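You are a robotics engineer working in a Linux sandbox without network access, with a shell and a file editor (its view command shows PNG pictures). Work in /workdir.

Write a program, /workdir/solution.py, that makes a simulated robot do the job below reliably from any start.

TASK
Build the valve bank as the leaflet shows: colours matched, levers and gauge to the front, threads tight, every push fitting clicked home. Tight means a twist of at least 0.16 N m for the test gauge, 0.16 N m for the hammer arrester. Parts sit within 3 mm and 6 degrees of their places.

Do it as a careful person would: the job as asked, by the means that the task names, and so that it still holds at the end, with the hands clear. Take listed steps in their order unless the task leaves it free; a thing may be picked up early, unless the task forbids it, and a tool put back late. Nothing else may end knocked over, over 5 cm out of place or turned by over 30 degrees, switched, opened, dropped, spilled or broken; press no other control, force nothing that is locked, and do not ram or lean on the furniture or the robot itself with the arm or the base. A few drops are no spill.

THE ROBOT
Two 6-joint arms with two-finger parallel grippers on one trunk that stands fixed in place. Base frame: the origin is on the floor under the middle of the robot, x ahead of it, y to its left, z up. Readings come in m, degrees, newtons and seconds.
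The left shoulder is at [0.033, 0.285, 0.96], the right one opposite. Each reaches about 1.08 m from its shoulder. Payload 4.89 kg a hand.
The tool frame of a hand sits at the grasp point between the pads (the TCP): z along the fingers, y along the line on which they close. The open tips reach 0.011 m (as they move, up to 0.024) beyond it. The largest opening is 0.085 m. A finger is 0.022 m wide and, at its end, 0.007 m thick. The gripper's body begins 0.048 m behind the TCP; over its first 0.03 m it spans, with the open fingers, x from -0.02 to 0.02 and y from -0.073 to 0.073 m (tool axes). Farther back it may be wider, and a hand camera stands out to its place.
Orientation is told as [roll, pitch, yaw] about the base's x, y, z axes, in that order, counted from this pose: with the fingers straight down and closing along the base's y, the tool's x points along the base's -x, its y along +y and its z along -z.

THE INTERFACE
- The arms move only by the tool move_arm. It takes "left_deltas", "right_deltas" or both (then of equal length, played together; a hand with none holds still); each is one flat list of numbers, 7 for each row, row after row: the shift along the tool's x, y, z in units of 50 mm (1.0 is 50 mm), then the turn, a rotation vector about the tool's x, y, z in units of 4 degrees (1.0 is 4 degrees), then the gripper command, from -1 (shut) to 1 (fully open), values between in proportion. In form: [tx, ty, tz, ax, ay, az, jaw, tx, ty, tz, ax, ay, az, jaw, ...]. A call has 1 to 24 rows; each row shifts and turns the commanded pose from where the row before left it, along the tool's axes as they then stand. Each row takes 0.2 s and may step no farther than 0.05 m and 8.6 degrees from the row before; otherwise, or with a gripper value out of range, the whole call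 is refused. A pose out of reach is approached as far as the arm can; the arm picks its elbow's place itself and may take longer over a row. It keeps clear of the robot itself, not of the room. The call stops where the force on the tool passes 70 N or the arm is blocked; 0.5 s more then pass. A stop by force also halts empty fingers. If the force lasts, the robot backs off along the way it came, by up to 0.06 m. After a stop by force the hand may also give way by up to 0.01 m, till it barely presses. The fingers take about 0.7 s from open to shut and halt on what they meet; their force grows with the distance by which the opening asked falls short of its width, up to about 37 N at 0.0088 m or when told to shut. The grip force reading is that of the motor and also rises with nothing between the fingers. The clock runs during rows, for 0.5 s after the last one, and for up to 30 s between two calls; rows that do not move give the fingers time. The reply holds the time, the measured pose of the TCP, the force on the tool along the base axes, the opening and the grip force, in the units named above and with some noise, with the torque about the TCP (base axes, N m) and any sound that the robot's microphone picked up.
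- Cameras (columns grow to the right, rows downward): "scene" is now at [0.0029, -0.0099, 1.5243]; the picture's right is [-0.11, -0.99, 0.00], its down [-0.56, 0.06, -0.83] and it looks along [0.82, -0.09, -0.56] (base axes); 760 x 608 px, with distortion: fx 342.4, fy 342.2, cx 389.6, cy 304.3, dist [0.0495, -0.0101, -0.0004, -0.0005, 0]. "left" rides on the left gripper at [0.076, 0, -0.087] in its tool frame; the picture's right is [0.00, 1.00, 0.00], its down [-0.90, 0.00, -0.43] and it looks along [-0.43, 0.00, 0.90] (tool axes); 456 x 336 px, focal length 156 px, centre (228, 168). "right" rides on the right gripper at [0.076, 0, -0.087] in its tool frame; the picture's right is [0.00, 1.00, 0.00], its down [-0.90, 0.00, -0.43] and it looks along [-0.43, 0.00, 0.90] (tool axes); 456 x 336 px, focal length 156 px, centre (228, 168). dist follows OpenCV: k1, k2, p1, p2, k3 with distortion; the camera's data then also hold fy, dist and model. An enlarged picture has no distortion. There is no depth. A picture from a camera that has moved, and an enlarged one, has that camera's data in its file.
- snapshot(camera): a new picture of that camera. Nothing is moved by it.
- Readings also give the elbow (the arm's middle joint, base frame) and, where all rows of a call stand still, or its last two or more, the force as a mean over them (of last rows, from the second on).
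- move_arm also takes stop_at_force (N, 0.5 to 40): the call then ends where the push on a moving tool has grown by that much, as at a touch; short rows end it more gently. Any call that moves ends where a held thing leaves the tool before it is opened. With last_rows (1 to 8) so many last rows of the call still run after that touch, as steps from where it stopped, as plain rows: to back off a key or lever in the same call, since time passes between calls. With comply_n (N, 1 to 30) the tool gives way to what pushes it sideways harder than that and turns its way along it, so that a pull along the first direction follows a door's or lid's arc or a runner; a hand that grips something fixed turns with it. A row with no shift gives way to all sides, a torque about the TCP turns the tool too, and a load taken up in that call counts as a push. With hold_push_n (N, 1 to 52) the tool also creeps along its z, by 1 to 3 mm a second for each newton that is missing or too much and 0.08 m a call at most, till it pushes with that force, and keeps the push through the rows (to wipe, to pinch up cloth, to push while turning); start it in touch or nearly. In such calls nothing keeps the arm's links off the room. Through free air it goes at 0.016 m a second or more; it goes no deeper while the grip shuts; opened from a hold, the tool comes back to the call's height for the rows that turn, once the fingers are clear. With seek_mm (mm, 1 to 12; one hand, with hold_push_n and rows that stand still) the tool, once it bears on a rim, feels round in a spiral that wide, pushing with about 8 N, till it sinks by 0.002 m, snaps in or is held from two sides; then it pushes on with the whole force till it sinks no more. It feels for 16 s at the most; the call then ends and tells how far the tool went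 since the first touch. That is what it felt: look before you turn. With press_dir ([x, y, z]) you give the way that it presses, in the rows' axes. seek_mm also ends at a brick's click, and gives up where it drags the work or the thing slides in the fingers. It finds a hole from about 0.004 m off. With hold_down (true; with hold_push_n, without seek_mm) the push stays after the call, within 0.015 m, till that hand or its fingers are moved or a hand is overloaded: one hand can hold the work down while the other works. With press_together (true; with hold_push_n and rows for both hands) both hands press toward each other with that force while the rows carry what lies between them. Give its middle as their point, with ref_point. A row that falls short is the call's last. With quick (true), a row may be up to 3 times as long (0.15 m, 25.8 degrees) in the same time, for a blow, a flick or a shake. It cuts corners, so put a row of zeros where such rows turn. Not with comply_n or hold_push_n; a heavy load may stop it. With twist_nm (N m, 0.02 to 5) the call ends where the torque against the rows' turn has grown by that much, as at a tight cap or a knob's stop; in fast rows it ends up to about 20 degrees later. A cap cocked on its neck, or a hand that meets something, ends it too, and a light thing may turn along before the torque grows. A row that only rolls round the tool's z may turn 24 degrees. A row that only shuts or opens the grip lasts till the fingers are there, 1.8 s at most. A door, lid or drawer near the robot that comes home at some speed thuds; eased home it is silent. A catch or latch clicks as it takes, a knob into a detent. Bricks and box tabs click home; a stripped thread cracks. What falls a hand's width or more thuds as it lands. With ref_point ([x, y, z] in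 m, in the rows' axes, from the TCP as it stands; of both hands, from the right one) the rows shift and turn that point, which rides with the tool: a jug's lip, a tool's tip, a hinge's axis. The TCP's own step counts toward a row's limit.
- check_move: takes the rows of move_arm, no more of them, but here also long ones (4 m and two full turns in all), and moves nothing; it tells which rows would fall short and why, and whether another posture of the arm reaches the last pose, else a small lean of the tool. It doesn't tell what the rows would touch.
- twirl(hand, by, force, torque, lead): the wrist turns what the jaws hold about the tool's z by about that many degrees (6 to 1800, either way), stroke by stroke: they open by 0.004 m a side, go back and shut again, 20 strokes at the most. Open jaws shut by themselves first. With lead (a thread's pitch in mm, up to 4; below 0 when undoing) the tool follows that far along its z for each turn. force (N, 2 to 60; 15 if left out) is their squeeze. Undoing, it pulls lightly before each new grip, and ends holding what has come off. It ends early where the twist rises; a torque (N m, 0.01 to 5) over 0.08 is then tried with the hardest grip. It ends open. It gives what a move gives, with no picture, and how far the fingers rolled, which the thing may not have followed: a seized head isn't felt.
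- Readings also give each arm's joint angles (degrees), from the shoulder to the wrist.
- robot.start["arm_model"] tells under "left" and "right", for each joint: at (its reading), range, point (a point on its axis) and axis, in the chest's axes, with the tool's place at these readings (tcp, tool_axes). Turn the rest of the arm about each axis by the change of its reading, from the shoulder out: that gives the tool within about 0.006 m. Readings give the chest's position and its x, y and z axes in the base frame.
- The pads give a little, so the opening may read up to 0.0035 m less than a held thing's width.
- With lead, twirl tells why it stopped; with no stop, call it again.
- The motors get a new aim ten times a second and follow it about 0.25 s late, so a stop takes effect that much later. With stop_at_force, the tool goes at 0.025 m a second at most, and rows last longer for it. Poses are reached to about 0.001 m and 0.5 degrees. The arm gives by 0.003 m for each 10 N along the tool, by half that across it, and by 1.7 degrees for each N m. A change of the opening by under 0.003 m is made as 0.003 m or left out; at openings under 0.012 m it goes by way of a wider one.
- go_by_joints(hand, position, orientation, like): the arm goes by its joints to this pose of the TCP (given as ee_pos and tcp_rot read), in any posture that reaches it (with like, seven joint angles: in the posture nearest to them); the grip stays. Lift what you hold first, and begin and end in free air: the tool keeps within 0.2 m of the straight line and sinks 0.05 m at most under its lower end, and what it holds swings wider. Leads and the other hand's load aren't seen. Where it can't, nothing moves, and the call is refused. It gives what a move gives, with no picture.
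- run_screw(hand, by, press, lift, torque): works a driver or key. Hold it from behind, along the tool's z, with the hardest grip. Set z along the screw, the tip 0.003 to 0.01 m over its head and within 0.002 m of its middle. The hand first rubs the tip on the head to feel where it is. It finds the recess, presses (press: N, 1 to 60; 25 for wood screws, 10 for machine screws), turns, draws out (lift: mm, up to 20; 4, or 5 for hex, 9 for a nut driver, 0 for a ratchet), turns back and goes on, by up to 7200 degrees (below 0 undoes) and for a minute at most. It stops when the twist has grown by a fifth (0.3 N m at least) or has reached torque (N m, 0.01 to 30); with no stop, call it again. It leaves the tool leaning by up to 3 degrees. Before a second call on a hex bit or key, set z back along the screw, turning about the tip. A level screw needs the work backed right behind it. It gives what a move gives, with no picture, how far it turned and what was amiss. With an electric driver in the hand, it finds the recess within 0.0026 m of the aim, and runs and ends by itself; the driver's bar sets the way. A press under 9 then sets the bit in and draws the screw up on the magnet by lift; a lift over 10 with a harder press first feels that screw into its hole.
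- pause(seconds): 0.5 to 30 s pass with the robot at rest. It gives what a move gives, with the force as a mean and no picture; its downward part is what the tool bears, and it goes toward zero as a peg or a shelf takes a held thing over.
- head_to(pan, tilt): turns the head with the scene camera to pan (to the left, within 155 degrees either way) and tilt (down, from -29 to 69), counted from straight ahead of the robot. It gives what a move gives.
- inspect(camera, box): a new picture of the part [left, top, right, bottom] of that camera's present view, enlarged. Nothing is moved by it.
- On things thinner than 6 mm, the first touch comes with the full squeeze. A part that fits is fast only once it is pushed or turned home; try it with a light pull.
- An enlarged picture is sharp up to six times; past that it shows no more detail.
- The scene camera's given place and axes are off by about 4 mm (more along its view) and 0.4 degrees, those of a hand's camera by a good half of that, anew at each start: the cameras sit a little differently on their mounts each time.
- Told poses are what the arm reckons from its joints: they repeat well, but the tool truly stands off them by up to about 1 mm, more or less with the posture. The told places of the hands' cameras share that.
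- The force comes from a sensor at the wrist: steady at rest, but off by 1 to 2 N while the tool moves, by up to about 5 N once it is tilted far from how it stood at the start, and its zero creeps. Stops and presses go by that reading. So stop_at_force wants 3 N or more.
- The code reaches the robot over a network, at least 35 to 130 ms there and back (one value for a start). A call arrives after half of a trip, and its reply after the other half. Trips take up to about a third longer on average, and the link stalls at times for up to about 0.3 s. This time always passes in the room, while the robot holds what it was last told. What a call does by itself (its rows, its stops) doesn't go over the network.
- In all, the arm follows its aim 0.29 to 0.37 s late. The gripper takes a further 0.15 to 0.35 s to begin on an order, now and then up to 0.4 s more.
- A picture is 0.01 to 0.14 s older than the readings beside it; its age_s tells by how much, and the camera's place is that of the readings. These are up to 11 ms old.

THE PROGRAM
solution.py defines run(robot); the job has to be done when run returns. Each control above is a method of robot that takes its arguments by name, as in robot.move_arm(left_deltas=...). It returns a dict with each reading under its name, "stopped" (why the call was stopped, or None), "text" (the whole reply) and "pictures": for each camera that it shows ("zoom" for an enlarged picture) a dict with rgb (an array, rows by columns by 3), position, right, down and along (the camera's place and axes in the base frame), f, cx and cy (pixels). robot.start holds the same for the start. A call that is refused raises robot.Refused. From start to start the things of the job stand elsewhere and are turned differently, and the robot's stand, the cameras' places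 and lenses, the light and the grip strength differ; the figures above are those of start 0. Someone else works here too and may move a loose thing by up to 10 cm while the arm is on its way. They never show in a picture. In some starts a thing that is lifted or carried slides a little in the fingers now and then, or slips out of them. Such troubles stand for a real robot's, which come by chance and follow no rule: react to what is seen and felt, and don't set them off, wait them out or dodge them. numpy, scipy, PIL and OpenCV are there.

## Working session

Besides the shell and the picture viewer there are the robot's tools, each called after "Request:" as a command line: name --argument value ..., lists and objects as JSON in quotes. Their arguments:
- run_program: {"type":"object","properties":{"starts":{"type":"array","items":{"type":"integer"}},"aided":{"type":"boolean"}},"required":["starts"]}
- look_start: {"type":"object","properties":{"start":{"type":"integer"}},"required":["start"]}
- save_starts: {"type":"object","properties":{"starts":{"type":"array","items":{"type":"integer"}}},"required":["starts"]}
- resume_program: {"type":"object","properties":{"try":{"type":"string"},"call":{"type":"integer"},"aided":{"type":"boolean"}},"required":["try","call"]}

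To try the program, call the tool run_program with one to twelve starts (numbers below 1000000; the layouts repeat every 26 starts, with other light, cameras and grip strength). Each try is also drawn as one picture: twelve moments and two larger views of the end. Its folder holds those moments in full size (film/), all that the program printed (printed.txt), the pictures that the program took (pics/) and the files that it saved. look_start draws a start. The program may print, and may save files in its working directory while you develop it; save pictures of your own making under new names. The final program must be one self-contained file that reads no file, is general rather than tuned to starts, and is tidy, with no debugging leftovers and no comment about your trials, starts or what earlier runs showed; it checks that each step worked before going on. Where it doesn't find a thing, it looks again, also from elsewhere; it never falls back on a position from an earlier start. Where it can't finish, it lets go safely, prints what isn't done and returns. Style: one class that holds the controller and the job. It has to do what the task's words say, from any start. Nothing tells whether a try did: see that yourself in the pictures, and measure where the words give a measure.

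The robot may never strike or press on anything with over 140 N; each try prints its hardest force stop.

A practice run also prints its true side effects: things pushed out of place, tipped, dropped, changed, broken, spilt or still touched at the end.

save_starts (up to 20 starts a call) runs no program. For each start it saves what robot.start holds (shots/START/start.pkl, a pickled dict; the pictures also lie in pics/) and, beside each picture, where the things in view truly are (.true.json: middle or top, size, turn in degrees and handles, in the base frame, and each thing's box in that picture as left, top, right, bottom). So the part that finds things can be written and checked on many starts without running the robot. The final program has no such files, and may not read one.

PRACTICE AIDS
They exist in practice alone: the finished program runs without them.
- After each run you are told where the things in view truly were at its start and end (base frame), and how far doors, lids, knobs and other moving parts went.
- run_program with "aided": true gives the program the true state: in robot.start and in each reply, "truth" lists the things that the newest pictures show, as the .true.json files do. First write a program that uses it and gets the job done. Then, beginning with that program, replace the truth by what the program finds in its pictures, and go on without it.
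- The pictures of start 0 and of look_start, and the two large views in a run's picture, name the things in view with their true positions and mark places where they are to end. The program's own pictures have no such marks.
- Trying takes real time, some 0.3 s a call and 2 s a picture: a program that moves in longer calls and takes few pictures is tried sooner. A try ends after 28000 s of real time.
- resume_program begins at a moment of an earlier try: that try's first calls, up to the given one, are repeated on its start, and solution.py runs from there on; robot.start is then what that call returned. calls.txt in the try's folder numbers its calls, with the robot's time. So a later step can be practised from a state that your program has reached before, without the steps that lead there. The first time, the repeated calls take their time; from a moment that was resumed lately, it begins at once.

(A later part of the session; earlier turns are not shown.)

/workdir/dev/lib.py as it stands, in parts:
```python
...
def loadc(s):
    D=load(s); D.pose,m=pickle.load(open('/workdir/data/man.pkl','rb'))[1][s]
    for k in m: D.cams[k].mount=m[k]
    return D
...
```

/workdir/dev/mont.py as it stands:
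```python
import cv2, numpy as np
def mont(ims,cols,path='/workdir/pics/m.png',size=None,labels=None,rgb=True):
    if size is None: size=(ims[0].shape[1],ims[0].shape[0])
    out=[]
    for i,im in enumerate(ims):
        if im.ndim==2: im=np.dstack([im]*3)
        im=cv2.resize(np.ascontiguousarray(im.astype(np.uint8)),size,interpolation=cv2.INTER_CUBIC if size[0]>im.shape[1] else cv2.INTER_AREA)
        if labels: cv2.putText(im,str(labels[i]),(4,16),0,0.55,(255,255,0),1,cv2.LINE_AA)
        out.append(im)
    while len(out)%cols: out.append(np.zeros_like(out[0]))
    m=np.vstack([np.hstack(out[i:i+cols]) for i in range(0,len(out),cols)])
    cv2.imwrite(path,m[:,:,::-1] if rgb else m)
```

```bash
cd /workdir; cat dev/p5_find.py dev/lib.py dev/t8.py
```

```text
# ---------------------------------------------------------------- finding things by their paint

ANY = (-999, 999)
PAINTS = {  # brightness, saturation and hue against the table's grey, and what the paint counts for
    "red": (ANY, (0.55, 9), (-25, 20), 3), "blue": (ANY, (0.2, 9), (195, 255), 3),
    "green": (ANY, (0.3, 9), (62, 140), 3), "yellow": (ANY, (0.85, 9), (43, 62), 3),
    "copper": (ANY, (0.35, 1.1), (15, 34), 1), "brass": (ANY, (0.62, 1.35), (34, 53), 3),
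    "wood": (ANY, (0.25, 0.68), (30, 47), 1), "black": ((-9, -0.2), (-9, 0.22), ANY, 1),
    "white": ((0.08, 9), (-9, 0.2), ANY, 1), "dial": ((0.08, 9), (-9, 0.22), ANY, 1),
    "paper": ((0.08, 9), (-9, 0.25), ANY, 1), "grey": ((-0.25, 9), (-9, 0.27), ANY, 0.7)}


def paint_map(view, paint):
    """For each pixel how well it suits a paint, from -1 to 1."""
    if not view.paints:
        tone = view.tone - view.camera.grey
        reddish, yellowish = tone @ np.float32([1, -0.5, -0.5]), tone @ np.float32([0, 0.866, -0.866])
        view.colour = tone.max(2), np.hypot(reddish, yellowish), (np.degrees(np.arctan2(yellowish, reddish)) + 60) % 360 - 60
    if paint not in view.paints:
        fits = [np.minimum(value - low, high - value) / soft
                for value, (low, high), soft in zip(view.colour, PAINTS[paint], (0.3, 0.1, 3))]
        view.paints[paint] = np.clip(np.min(fits, axis=0), -0.7, 1) * (view.blind == 0)
    return view.paints[paint]


def globe(count):
    """Directions spread evenly over the sphere."""
    z = 1 - (2 * np.arange(count) + 1) / count
    turns = np.arange(count) * np.pi * (3 - np.sqrt(5))
    return np.column_stack([np.sqrt(1 - z * z) * np.cos(turns), np.sqrt(1 - z * z) * np.sin(turns), z])


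VIEWPOINTS = globe(160)


def skin_of(body):
    """Spots on a shape's surface with their paints, and how much each counts as seen from each viewpoint."""
    if hasattr(body, "skin"):
        return body.skin
    chance, spots = np.random.default_rng(0), []
    for s in (s for s in body.solids if s.paint in PAINTS):
        n = len(s.corners) // 2
        low, high, flanks = s.corners[:n], s.corners[n:], s.normals[:n]
        low_next, high_next = np.roll(low, -1, 0), np.roll(high, -1, 0)
        faces = np.concatenate([np.stack(np.broadcast_arrays(*corners), 1) for corners in (
            (low, low_next, high), (low_next, high_next, high),
            (low, low_next, low.mean(0)), (high, high_next, high.mean(0)))])
        areas = np.linalg.norm(np.cross(faces[:, 1] - faces[:, 0], faces[:, 2] - faces[:, 0]), axis=1) / 2
        count = int(areas.sum() * PAINTS[s.paint][3] / (np.linalg.norm(body.half) / 9) ** 2) + 12
        face = np.searchsorted(np.cumsum(areas), (np.arange(count) + 0.5) / count * areas.sum())
        normals = np.vstack([flanks, flanks, np.repeat(s.normals[n:], n, 0)])[face]
        points = (chance.dirichlet((1, 1, 1), count)[..., None] * faces[face]).sum(1)
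        spots += [(p, normal, areas.sum() * PAINTS[s.paint][3] / count, s.paint) for p, normal in zip(points, normals)]
    points, normals, worth, paints = map(np.array, zip(*spots))
    counts = np.array([np.maximum(normals @ way, 0) * worth * ~hides(body, points + normals * 0.1 * MM, way)
                       for way in VIEWPOINTS])
    used = counts.any(0)
    paints, layer = np.unique(paints[used], return_inverse=True)
    body.skin = Record(points=points[used], paints=paints, layer=layer, counts=counts[:, used] / counts.sum(1).mean())
    return body.skin


def unexplained(view, paints, known):
    """The maps of some paints, without what the known things account for."""
    maps = np.array([paint_map(view, paint) for paint in paints], np.float32)
    bulky, flat = np.zeros_like(view.blind), np.zeros_like(view.blind)
    for thing in known:
        for s in thing.body.solids:
            shade(flat if s.paint in ("wood", "steel") else bulky, view, [s], thing.pose)
    maps[:, bulky > 0] = -0.1
    for layer, paint in zip(maps, paints):
        if paint in ("wood", "paper"):
            layer[flat > 0] = -0.7
    maps[:, [0, -1]] = maps[:, :, [0, -1]] = 0
    return maps


def paint_scores(body, poses, views, maps):
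    """How well the views' colours suit a shape in each of many poses."""
    skin, scores = skin_of(body), 0
    for view, layers in zip(views, maps):
        local = inverse(eye_of(view)) @ poses
        ways = -np.einsum("nij,ni->nj", local[:, :3, :3], local[:, :3, 3]) - body.middle
        points = (local[:, :3, :3] @ skin.points.T + local[:, :3, 3:]).astype(np.float32)
        scale = view.f / np.maximum(points[:, 2], 0.01)
        u, v = (np.clip(points[:, i] * scale + view.centre[i] + 0.5, 0, view.size[i] - 1).astype(int) for i in (0, 1))
        scores = scores + (layers[skin.layer, v, u] * skin.counts[(ways @ VIEWPOINTS.T).argmax(1)]).sum(1)
    return scores / len(views)


def resting_poses(name):
    """The ways in which a thing can rest on level ground, each with the headings that tell it apart."""
    kind, round_about = name.split()[-1], range(0, 360, 15)
    upright, upside_down = np.eye(4), turn(Y, 180)
    if kind in ("manifold", "rack", "holder", "leaflet"):
        return [(upright, range(-32, 33, 4))]
    if kind == "valve":
        return [(pose, round_about) for pose in (upright, upside_down, *(turn(Y, 90) @ turn(Z, r) for r in (111, -111)))]
    if kind == "gauge":
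        return [(turn(Y, tilt) @ turn(Z, roll), round_about) for tilt, roll in ((90, 0), (90, 180), (66, 90), (66, -90))]
    standing = {"arrester": [], "stop": [upright, upside_down]}.get(kind, [upright])
    return [(pose, [0]) for pose in standing] + [(turn(Y, 90), round_about)]


def ground(points, known):
    """The height of what lies under some points: the table, or a board or plate on it."""
    heights = np.full(len(points), TABLE)
    for thing in known:
        board = thing.body.solids[0]
        if board.paint in ("wood", "steel"):
            low, high = board.corners.min(0), board.corners.max(0)
            local = carry(inverse(thing.pose), points)[:, :2]
            heights[((local > low[:2]) & (local < high[:2])).all(1)] = TABLE + high[2]
    return heights


def grounded(body, poses, known, leeway):
    """Poses shifted up or down to rest on the ground, or to within a leeway of that."""
    lowest = (poses[:, 2, :3] @ body.corners.T).min(1) + poses[:, 2, 3]
    under = ground(poses[:, :3, :3] @ body.middle + poses[:, :3, 3], known)
    poses[:, 2, 3] += np.clip(lowest, np.maximum(under - leeway, TABLE), under + leeway) - lowest
    return poses


def first_guesses(name, body, view, layers, known, area):
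    """Resting poses that put a paint of the thing on the largest patches of that paint."""
    skin, guesses = skin_of(body), []
    allowed = np.zeros_like(view.blind)
    shade(allowed, view, area.body.solids, area.pose)
    scale = view.f / np.linalg.norm(on_level(view, view.size / 2, TABLE) - eye_of(view)[:3, 3])
    for i, paint in enumerate(skin.paints):
        if paint == "grey" or name == "manifold" and paint not in COLOURS:
            continue
        points = skin.points[skin.layer == i]
        blur = 0.5 * np.linalg.norm(points.std(0)) * scale
        shrink = max(1, int(blur / 3))
        patch = cv2.resize(np.maximum(layers[i], 0) ** 2 * allowed, None, fx=1 / shrink, fy=1 / shrink, interpolation=cv2.INTER_AREA)
        patch = cv2.GaussianBlur(patch, (0, 0), blur / shrink)
        for _ in range(4):
            _, strength, _, peak = cv2.minMaxLoc(patch)
            if strength < 0.02:
                break
            cv2.circle(patch, peak, int(3 * blur / shrink), 0, -1)
            for rest, headings in resting_poses(name):
                key = carry(rest, points.mean(0))
                lift, pixel = key[2] - carry(rest, body.corners)[:, 2].min(), (np.array(peak) + 0.5) * shrink
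                spot = on_level(view, pixel, ground(on_level(view, pixel, [TABLE + 0.01 + lift]), known)[0] + lift)
                guesses.append(np.array([frame(spot) @ turn(Z, h) @ frame(-key) @ rest for h in headings]))
    return guesses


def improved(body, poses, rate, known, free):
    """Random search round each pose for a better paint score; free poses may tilt and leave the ground."""
    chance, tries = np.random.default_rng(0), 40
    spread = np.array([7 * MM, 7 * MM, 5 * MM * free, 0.22 * free, 0.22 * free, 0.2]) * min(1, 0.05 / body.half.max()) ** np.repeat([-0.5, 0.7], 3)
    for share in (1, 1, 0.8, 0.6, 0.5, 0.4, 0.3, 0.2, 0.15):
        steps = chance.normal(size=(len(poses), tries, 6)) * spread * share
        steps[:, 0] = 0
        steps, trials = steps.reshape(-1, 6), np.repeat(poses, tries, 0)
        middles = trials[:, :3, :3] @ body.middle + trials[:, :3, 3]
        trials[:, :3, :3] = Rotation.from_rotvec(steps[:, 3:]).as_matrix() @ trials[:, :3, :3]
        trials[:, :3, 3] = middles + steps[:, :3] - trials[:, :3, :3] @ body.middle
        scores = rate(grounded(body, trials, known, 0.02 * free)).reshape(-1, tries)
        poses = trials[np.arange(len(poses)) * tries + scores.argmax(1)]
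    return poses[np.argsort(-scores.max(1))]


def alike(body, first, second, within=4 * MM):
    """Whether two poses put a shape's paints in about the same places."""
    skin = skin_of(body)
    marks = [skin.points[skin.layer == i].mean(0) for i in range(len(skin.paints))] + [body.half * Z * 2, np.zeros(3)]
    return np.linalg.norm(carry(first, marks) - carry(second, marks), axis=1).max() < within


def search(name, body, views, known, area, hints=()):
    """The pose of a thing within an area that the views bear out best, with a measure of trust, or None."""
    maps = [unexplained(view, skin_of(body).paints, known) for view in views]
    rate = functools.partial(paint_scores, body, views=views, maps=maps)
    starts = []
    for guesses in first_guesses(name, body, views[-1], maps[-1], known, area):
        scores = rate(grounded(body, guesses, known, 0))
        starts += [(scores[i], guesses[i]) for i in np.argsort(-scores)[:2]]
    starts = [pose for _, pose in sorted(starts, key=lambda s: -s[0])[:20]] + list(hints)
    if not starts:
        return None
    free, poses = len(views) > 1, []
    for pose in improved(body, np.array(starts), rate, known, free):
        if len(poses) < 6 and not any(alike(body, pose, earlier) for earlier in poses):
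            poses.append(pose)
    best = None
    for pose in poses + list(hints):
        near = [t for t in known if gap(t.body, t.pose, body, pose, 0.06) < 0.06]
        play = [5, 5, 5, 10, 10, 10] if free else [5, 5, 0.1, 0.1, 0.1, 8]
        pose, confirmed = fit(body, pose, views, play, blockers=near)
        trust = confirmed + 0.5 * min(rate(pose[None])[0], 1)
        inside = clearance(area.body, carry(inverse(area.pose) @ pose, body.middle[None]))[0] < 0
        if inside and (best is None or trust > best.trust):
            best = Record(name=name, body=body, pose=pose, trust=trust, confirmed=confirmed)
    return best
import sys,pickle,time,os; sys.path.insert(0,'/workdir/dev')
os.environ['OMP_NUM_THREADS']='1'; os.environ['OPENBLAS_NUM_THREADS']='1'
from mont import mont
for _f in ('p1_geom','p2_arm','p3_see','p4_parts','p5_find','p6_plan'):
    if os.path.exists(f'/workdir/dev/{_f}.py'): exec(compile(open(f'/workdir/dev/{_f}.py').read(),_f,'exec'))
np.set_printoptions(precision=4,suppress=True,linewidth=170)
def cams(): return {n:Record(mount=np.eye(4),grey=None,play=[4,4,6,.4,.4,.4] if n=='scene' else [2.5,2.5,3,.25,.25,.25]) for n in ('scene','left','right')}
def load(s):
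    d=pickle.load(open(f'/workdir/data/sv/{s}.pkl','rb')); C=cams()
    def mk(p,cam):
        v=make_view(p,C[cam]); v.rgb=p['rgb']; v.name=p.get('name'); v.at=p.get('at'); v.cam=cam
        for h,T in p.get('pose',{}).items(): shade(v.blind,v,gripper(85).solids,T,3)
        return v
    D=Record(cams=C,truth=d['truth'],scene=mk(joined(d['tiles']),'scene'),cal=[mk(p,p['cam']) for p in d['cal']],looks=[mk(p,p['cam']) for p in d['looks']])
    P=d['cal'][2]['pose']['left'][:3,3]; D.rough=shift(P[0]+0.01,P[1]-0.15,0.74)
    return D
def draw(v,things,k=1,crop=None,col=(0,255,255)):
    im=cv2.resize(v.rgb,None,fx=k,fy=k,interpolation=cv2.INTER_CUBIC)
    for body,pose in things:
        pts=outline(body,carry(inverse(pose),eye_of(v)[:3,3]),2*MM)[0]
        for u in project(v,carry(pose,pts)):
            if np.abs(u).max()<5000: cv2.circle(im,tuple(np.round(((u+0.5)*k-0.5)*16).astype(int)),12,col,-1,cv2.LINE_AA,4)
    if crop is not None:
        u=project(v,crop[0])*k; w=int(crop[1]*k*v.f/np.linalg.norm(crop[0]-eye_of(v)[:3,3])); im=cv2.getRectSubPix(im,(2*w,int(1.48*w)),tuple(map(float,u)))
    return im
def dims_terms(make,P,keys,pose,view,reach,blockers=()):
    """edge terms plus jacobian wrt shape parameters"""
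    body=make.cache[0]; t=edge_terms(body,pose,view,reach,blockers)
    if t is None: return None,None
    loc=carry(inverse(pose),t.points); ab=body.b-body.a
    pts,e=outline(body,carry(inverse(pose),eye_of(view)[:3,3]),max(1.5*MM,body.half.max()/50))
    from scipy.spatial import cKDTree
    e=e[cKDTree(pts).query(loc)[1]]; al=((loc-body.a[e])*ab[e]).sum(1)/(ab[e]**2).sum(1)
    J=np.column_stack([(((b.a[e]+(b.b-b.a)[e]*al[:,None]-loc)@pose[:3,:3].T)*t.slope).sum(1)/0.01 for b in make.cache[1:]])
    return t,J
def prep(make,P,keys): make.cache=[make(P)]+[make({**P,k:P[k]+0.01}) for k in keys]
def loadc(s):
    D=load(s); D.pose,m=pickle.load(open('/workdir/data/man.pkl','rb'))[1][s]
    for k in m: D.cams[k].mount=m[k]
    return D
def ortho(v,T,xs,ys,k=2.5):
    g=np.stack(np.meshgrid(np.arange(xs[1],xs[0],-1/k),np.arange(ys[1],ys[0],-1/k),[0],indexing='ij'),-1)[:,:,0]*MM
    im=cv2.remap(v.rgb,project(v,carry(T,g)).astype(np.float32),None,cv2.INTER_CUBIC)
    for x in range(xs[0]//20*20+20,xs[1],20):
        r=int((xs[1]-x)*k); im[r,::4]=(0,255,255); cv2.putText(im,str(x),(0,r),0,0.4,(255,255,0))
    for y in range(ys[0]//20*20+20,ys[1],20):
        c=int((ys[1]-y)*k); im[::4,c]=(0,255,255); cv2.putText(im,str(y),(c,10),0,0.35,(255,255,0))
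    return im
from lib import *
from multiprocessing import Pool
def regrey(v,pose):
    g=np.stack(np.meshgrid([-0.16,-0.13,-0.1,-0.08,0.09,0.11],np.arange(-0.45,0.2,0.01),[0]),-1).reshape(-1,3)
    uv=project(v,carry(pose,g)).round().astype(int); uv=uv[((uv>0)&(uv<v.size)).all(1)]; return v.tone[uv[:,1],uv[:,0]]
def one(s):
    D=loadc(s); t0=time.time(); v=D.scene
    area=Record(body=shape(block('x',(600,1100),(-700,700),(700,900))),pose=np.eye(4))
    m=search('manifold',MANIFOLD,[v],[],area); out=[m]; err=np.linalg.norm(m.pose[:3,3]-D.pose[:3,3]); m.pose=D.pose
    for c in D.cams: D.cams[c].grey=np.median(np.vstack([regrey(w,D.pose) for w in [v]+D.cal if w.cam==c]),0)
    v.paints={}
    area=Record(body=shape(block('x',(-205,380),(-600,580),(-1,200))),pose=D.pose)
    for n,b in (('rack',RACK),('holder',HOLDER),('leaflet',LEAFLET)): out.append(search(n,b,[v],out,area))
    pickle.dump([(o.name,o.pose) for o in out],open(f'../data/fix{s}.pkl','wb'))
    print(s,'%.1f'%(err*1000),' '.join('%s %.2f %.2f'%(o.name[:3],o.trust,o.confirmed) for o in out),'%.1fs'%(time.time()-t0),flush=True)
    return draw(v,[(o.body,o.pose) for o in out])[:,250:-150]
with Pool(2) as p: ims=p.map(one,range(26))
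mont(ims[:12],2,size=(900,290))
```

```bash
cd /workdir; cat dev/xp.py dev/e1.py dev/mont.py; sed -n 1,200p runs/010_start0/solution.py | grep -n "handover_pose" 
```

```text
import pickle, time
np.set_printoptions(precision=4,suppress=True,linewidth=160)
def lookpose(eye,target,down):
    a=unit(np.array(target)-eye); T=aimed(eye,a,np.cross(down,a))
    return T@inverse(MOUNT)
MOUNT=aimed((0.0755,0,-0.0878),(-0.430,0,0.903),Y)
class C:
    def __init__(s,robot):
        s.robot=robot; s.r=robot.start; s.jaw={h:(1.0 if s.r[h+'_finger_force']<5 else -1.0) for h in HANDS}; s.out={}
    def pose(s,h):
        return frame(s.r[h+'_ee_pos'],Rotation.from_euler('xyz',s.r[h+'_tcp_rot'],degrees=True).as_matrix()@DOWN)
    def play(s,h,poses,start=None,**o):
        poses=[s.pose(h) if start is None else start]+list(poses)
        rows=[[*(inverse(a)@b)[:3,3]/0.05,*rotation_between(a,b)/4,s.jaw[h]] for a,b in zip(poses,poses[1:])]
        for i in range(0,len(rows),24):
            s.r=s.robot.move_arm(**{h+'_deltas':[float(x) for r in rows[i:i+24] for x in r]},**o)
            ex=[l for l in s.r['text'].split('\n') if not any(l.startswith(k) for k in ('left','right','clock','chest','head'))]
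            if ex: print('   >>',ex,[k for k in s.r if not any(k.startswith(q) for q in ('left','right','clock','chest','head','text','truth','pictures','stopped'))])
            if s.r['stopped']: break
        return s.r
    def go(s,h,T,**o): return s.play(h,route(h,s.pose(h),T),**o)
    def lin(s,h,T,pace=0.02,**o): return s.play(h,line(s.pose(h),T,pace),**o)
    def rel(s,h,d,pace=0.02,**o): return s.lin(h,shift(*d)@s.pose(h),pace,**o)
    def still(s,h,n=2,**o): return s.play(h,[s.pose(h)]*n,**o)
    def fine(s,h,T):
        s.lin(h,T); s.still(h); s.lin(h,T); s.still(h)
    def grip(s,h,w):
        s.jaw[h]=float(np.clip(w/0.0425-1,-1,1)); s.still(h,1)
    def say(s,h,tag=''):
        r=s.r; extra=[l for l in r['text'].split('\n') if not any(l.startswith(k) for k in ('left','right','clock','chest','head'))]
        print(f"{tag:14s} t={r['clock']} {h[0]} p={r[h+'_ee_pos']} rot={r[h+'_tcp_rot']} F={r[h+'_force']} M={r[h+'_moment']} w={r[h+'_gripper_width']} g={r[h+'_finger_force']}",r['stopped'] or '')
    def shot(s,name,cam,P,half):
        if cam=='scene':
            p=s.robot.start['pictures'].get('scene') or s.robot.snapshot(camera='scene')['pictures']['scene']
            T=frame(p['position'],np.column_stack([p['right'],p['down'],p['along']])); f,cx,cy,k=p['f'],p['cx'],p['cy'],0.8
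        else: T=s.pose(cam)@MOUNT; f,cx,cy,k=156.3,228,168,336/456
        q=carry(inverse(T),P); u,v=cx+f*q[0]/q[2],cy+f*q[1]/q[2]; w=f*half/q[2]
        z=s.robot.inspect(camera=cam,box=[int(u-w),int(v-w*k),int(u+w),int(v+w*k)])['pictures']['zoom']
        z['cam']=cam; z['pose']={h:s.pose(h) for h in HANDS}; z['width']={h:s.r[h+'_gripper_width'] for h in HANDS}; s.out[name]=z
        pickle.dump(s.out,open('geo.pkl','wb'))
def vert(x,y,z,yaw=0,tilt=0): return shift(x,y,z)@turn(Z,yaw)@turn(Y,-tilt)@frame(axes=DOWN)
def both(c,goals):
    rows={}
    for h,T in goals.items():
        ps=[c.pose(h)]+route(h,c.pose(h),T,0.048,8.3)
        rows[h]=[[*(inverse(a)@b)[:3,3]/0.05,*rotation_between(a,b)/4,1] for a,b in zip(ps,ps[1:])]
    n=max(map(len,rows.values()))
    for h in rows: rows[h]+=[[0,0,0,0,0,0,1]]*(n-len(rows[h]))
    for i in range(0,n,24):
        c.r=c.robot.move_arm(**{h+'_deltas':[float(x) for r in rows[h][i:i+24] for x in r] for h in rows})
        if c.r['stopped']: print(c.r['stopped'])
def project(pic,P):
    d=np.asarray(P,float)-pic['position']
    x=d@pic['right']/(d@pic['along']); y=d@pic['down']/(d@pic['along'])
    if 'dist' in pic:
        k1,k2,p1,p2,k3=pic['dist']; r2=x*x+y*y; g=1+k1*r2+k2*r2*r2+k3*r2**3
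        x,y=x*g+2*p1*x*y+p2*(r2+2*x*x), y*g+p1*(r2+2*y*y)+2*p2*x*y
    return np.stack([pic['cx']+pic['f']*x, pic['cy']+pic.get('fy',pic['f'])*y],-1)
def merge(out,r):
    if isinstance(out['truth'],dict): out['truth']=out['truth']['things']
    ts=r.get('truth') or []
    for t in ts['things'] if isinstance(ts,dict) else ts:
        if not any(t['name']==o['name'] and np.linalg.norm(np.subtract(t['centre'],o['centre']))<0.005 for o in out['truth']): out['truth'].append(t)
def run(robot):
    c=C(robot); t0=time.time()
    both(c,{h:vert(0.45,0.41*SIDE[h],1.30) for h in HANDS})
    c.r=robot.head_to(pan=0,tilt=42)
    r=robot.snapshot(camera='scene'); p=r['pictures']['scene']; out={'wide':p,'truth':r.get('truth'),'tiles':[]}
    for y in (0.44,0.09,-0.24,-0.56):
        u,v=project(p,(0.80,y,0.76)); r=robot.inspect(camera='scene',box=[int(u)-90,int(v)-76,int(u)+90,int(v)+68]); out['tiles'].append(r['pictures']['zoom']); merge(out,r)
    rgb=p['rgb'].astype(np.float32)+8
    g=np.array([[x,y,0.74] for x in np.arange(0.68,1.0,0.02) for y in np.arange(-0.5,0.2,0.02)]); uv=project(p,g).astype(int)
    grey=np.median(rgb[uv[:,1],uv[:,0]],0); n=np.log(rgb/grey); a=n[...,0]-n[...,1]; b=n[...,1]-n[...,2]
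    M=[(a>0.5)&(b<0.3),(b<-0.25),(a<-0.2)&(b>0.2),(b>0.9)&(a<0.35),(a>0.35)&(b>0.3)]
    M=[cv2.GaussianBlur(m.astype(np.float32),(0,0),1.2) for m in M]
    H=np.array([[x,y,w] for x in np.arange(0.74,0.92,0.004) for y in np.arange(-0.25,0.2,0.004) for w in np.radians(np.arange(-6,6.1,1))])
    sc=0
    for k,(px,py,pz) in [(i,(-0.039,0.09-0.06*i+e,0.743)) for i in range(4) for e in (-0.02,0.02)]+[(4,(0,y,0.768)) for y in (-0.17,-0.13,0.13,0.17)]:
        Q=np.column_stack([H[:,0]+px*np.cos(H[:,2])-py*np.sin(H[:,2]),H[:,1]+px*np.sin(H[:,2])+py*np.cos(H[:,2]),np.full(len(H),pz)])
        uv=project(p,Q).astype(int); sc=sc+M[k][uv[:,1],uv[:,0]]
    x,y,w=H[sc.argmax()]; out['cal']=[]
    for roll,z in ((-110,0.93),(0,0.90),(110,0.93)):
        both(c,{h:rolled(h,(x-0.01,y+0.15*SIDE[h],z),-Z,roll) for h in HANDS}); 
        c.r=robot.pause(seconds=0.5)
        for h in HANDS:
            q=carry(inverse(c.pose(h)@MOUNT),(x-0.01,y+0.12*SIDE[h],0.77)); u,v=228+156*q[0]/q[2],168+156*q[1]/q[2]
            u=np.clip(u,114,342); v=np.clip(v,84,252)
            r=robot.inspect(camera=h,box=[int(u)-114,int(v)-84,int(u)+114,int(v)+84]); zz=r['pictures']['zoom']; merge(out,r)
            zz['cam']=h; zz['pose']={k:c.pose(k) for k in HANDS}; out['cal'].append(zz)
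    out['looks']=[]; count={}
    both(c,{h:vert(0.6,0.36*SIDE[h],1.0) for h in HANDS})
    jobs={'left':[],'right':[]}
    out['truth']+=[dict(name=k,centre=v,crude=True) for k,v in crude(out,x,y).items()]
    for t in out['truth']['things'] if isinstance(out['truth'],dict) else out['truth']:
        n=t['name']; k=n.split()[-1]; P=np.array(t['centre']); lying=t.get('tilt',0)>20 or k in('gauge','arrester')
        if k not in ('gauge','arrester','valve','tube','cover','stop'): continue
        if not lying:
            count[k]=count.get(k,0)+1
            if count[k]>(2 if k=='cover' else 1): continue
        h='left' if k in('valve','tube') else 'right'
        for roll in ((-60,60) if lying else (0,)): jobs[h].append((n,P,roll))
    for h in HANDS:
        for n,P,roll in jobs[h]:
            away=unit((P-shoulder(h))*[1,1,0])
            for tilt in (0,10,20,30,40):
                tilt=max(tilt,20 if P[0]>0.93 else 0)
                z=np.sin(np.radians(tilt))*away-np.cos(np.radians(tilt))*Z
                T=rolled(h,P-z*(0.875-P[2])/-z[2],z,roll)
                if posture(h,T).slack>8: break
            both(c,{h:T})
            q=carry(inverse(c.pose(h)@MOUNT),P); u,v=228+156*q[0]/q[2],168+156*q[1]/q[2]; w=156*0.09/q[2]
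            zz=robot.inspect(camera=h,box=[int(u-w),int(v-w*0.737),int(u+w),int(v+w*0.737)])['pictures']['zoom']
            zz['cam']=h; zz['pose']={k:c.pose(k) for k in HANDS}; zz['name']=n; zz['at']=P; out['looks'].append(zz)
        both(c,{h:vert(0.6,0.36*SIDE[h],1.0)})
    pickle.dump(out,open('survey.pkl','wb'))
import cv2, numpy as np
def mont(ims,cols,path='/workdir/pics/m.png',size=None,labels=None,rgb=True):
    if size is None: size=(ims[0].shape[1],ims[0].shape[0])
    out=[]
    for i,im in enumerate(ims):
        if im.ndim==2: im=np.dstack([im]*3)
        im=cv2.resize(np.ascontiguousarray(im.astype(np.uint8)),size,interpolation=cv2.INTER_CUBIC if size[0]>im.shape[1] else cv2.INTER_AREA)
        if labels: cv2.putText(im,str(labels[i]),(4,16),0,0.55,(255,255,0),1,cv2.LINE_AA)
        out.append(im)
    while len(out)%cols: out.append(np.zeros_like(out[0]))
    m=np.vstack([np.hstack(out[i:i+cols]) for i in range(0,len(out),cols)])
    cv2.imwrite(path,m[:,:,::-1] if rgb else m)
```

View /workdir/start0/pics/000_scene.png

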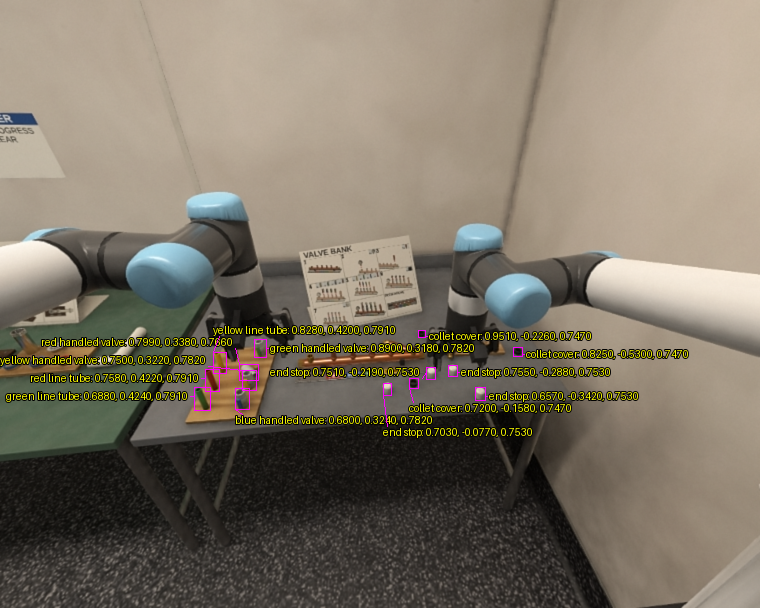

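```bash
cd /workdir/dev; cat > t9.py <<'E'
from lib import *
ims=[]
for s in range(26):
    D=loadc(s); ims.append(D.scene.rgb[:,200:-100]); 
print(ims[0].shape)
mont(ims[:9],1,size=(1400,400),labels=range(26),path='/workdir/pics/a.png')
mont(ims[0:12],2,size=(1000,300),labels=range(26),path='/workdir/pics/a.png')
mont(ims[12:26],2,size=(1000,300),labels=range(12,26),path='/workdir/pics/b.png')
E
python t9.py
```

```text
(607, 1792, 3)
```

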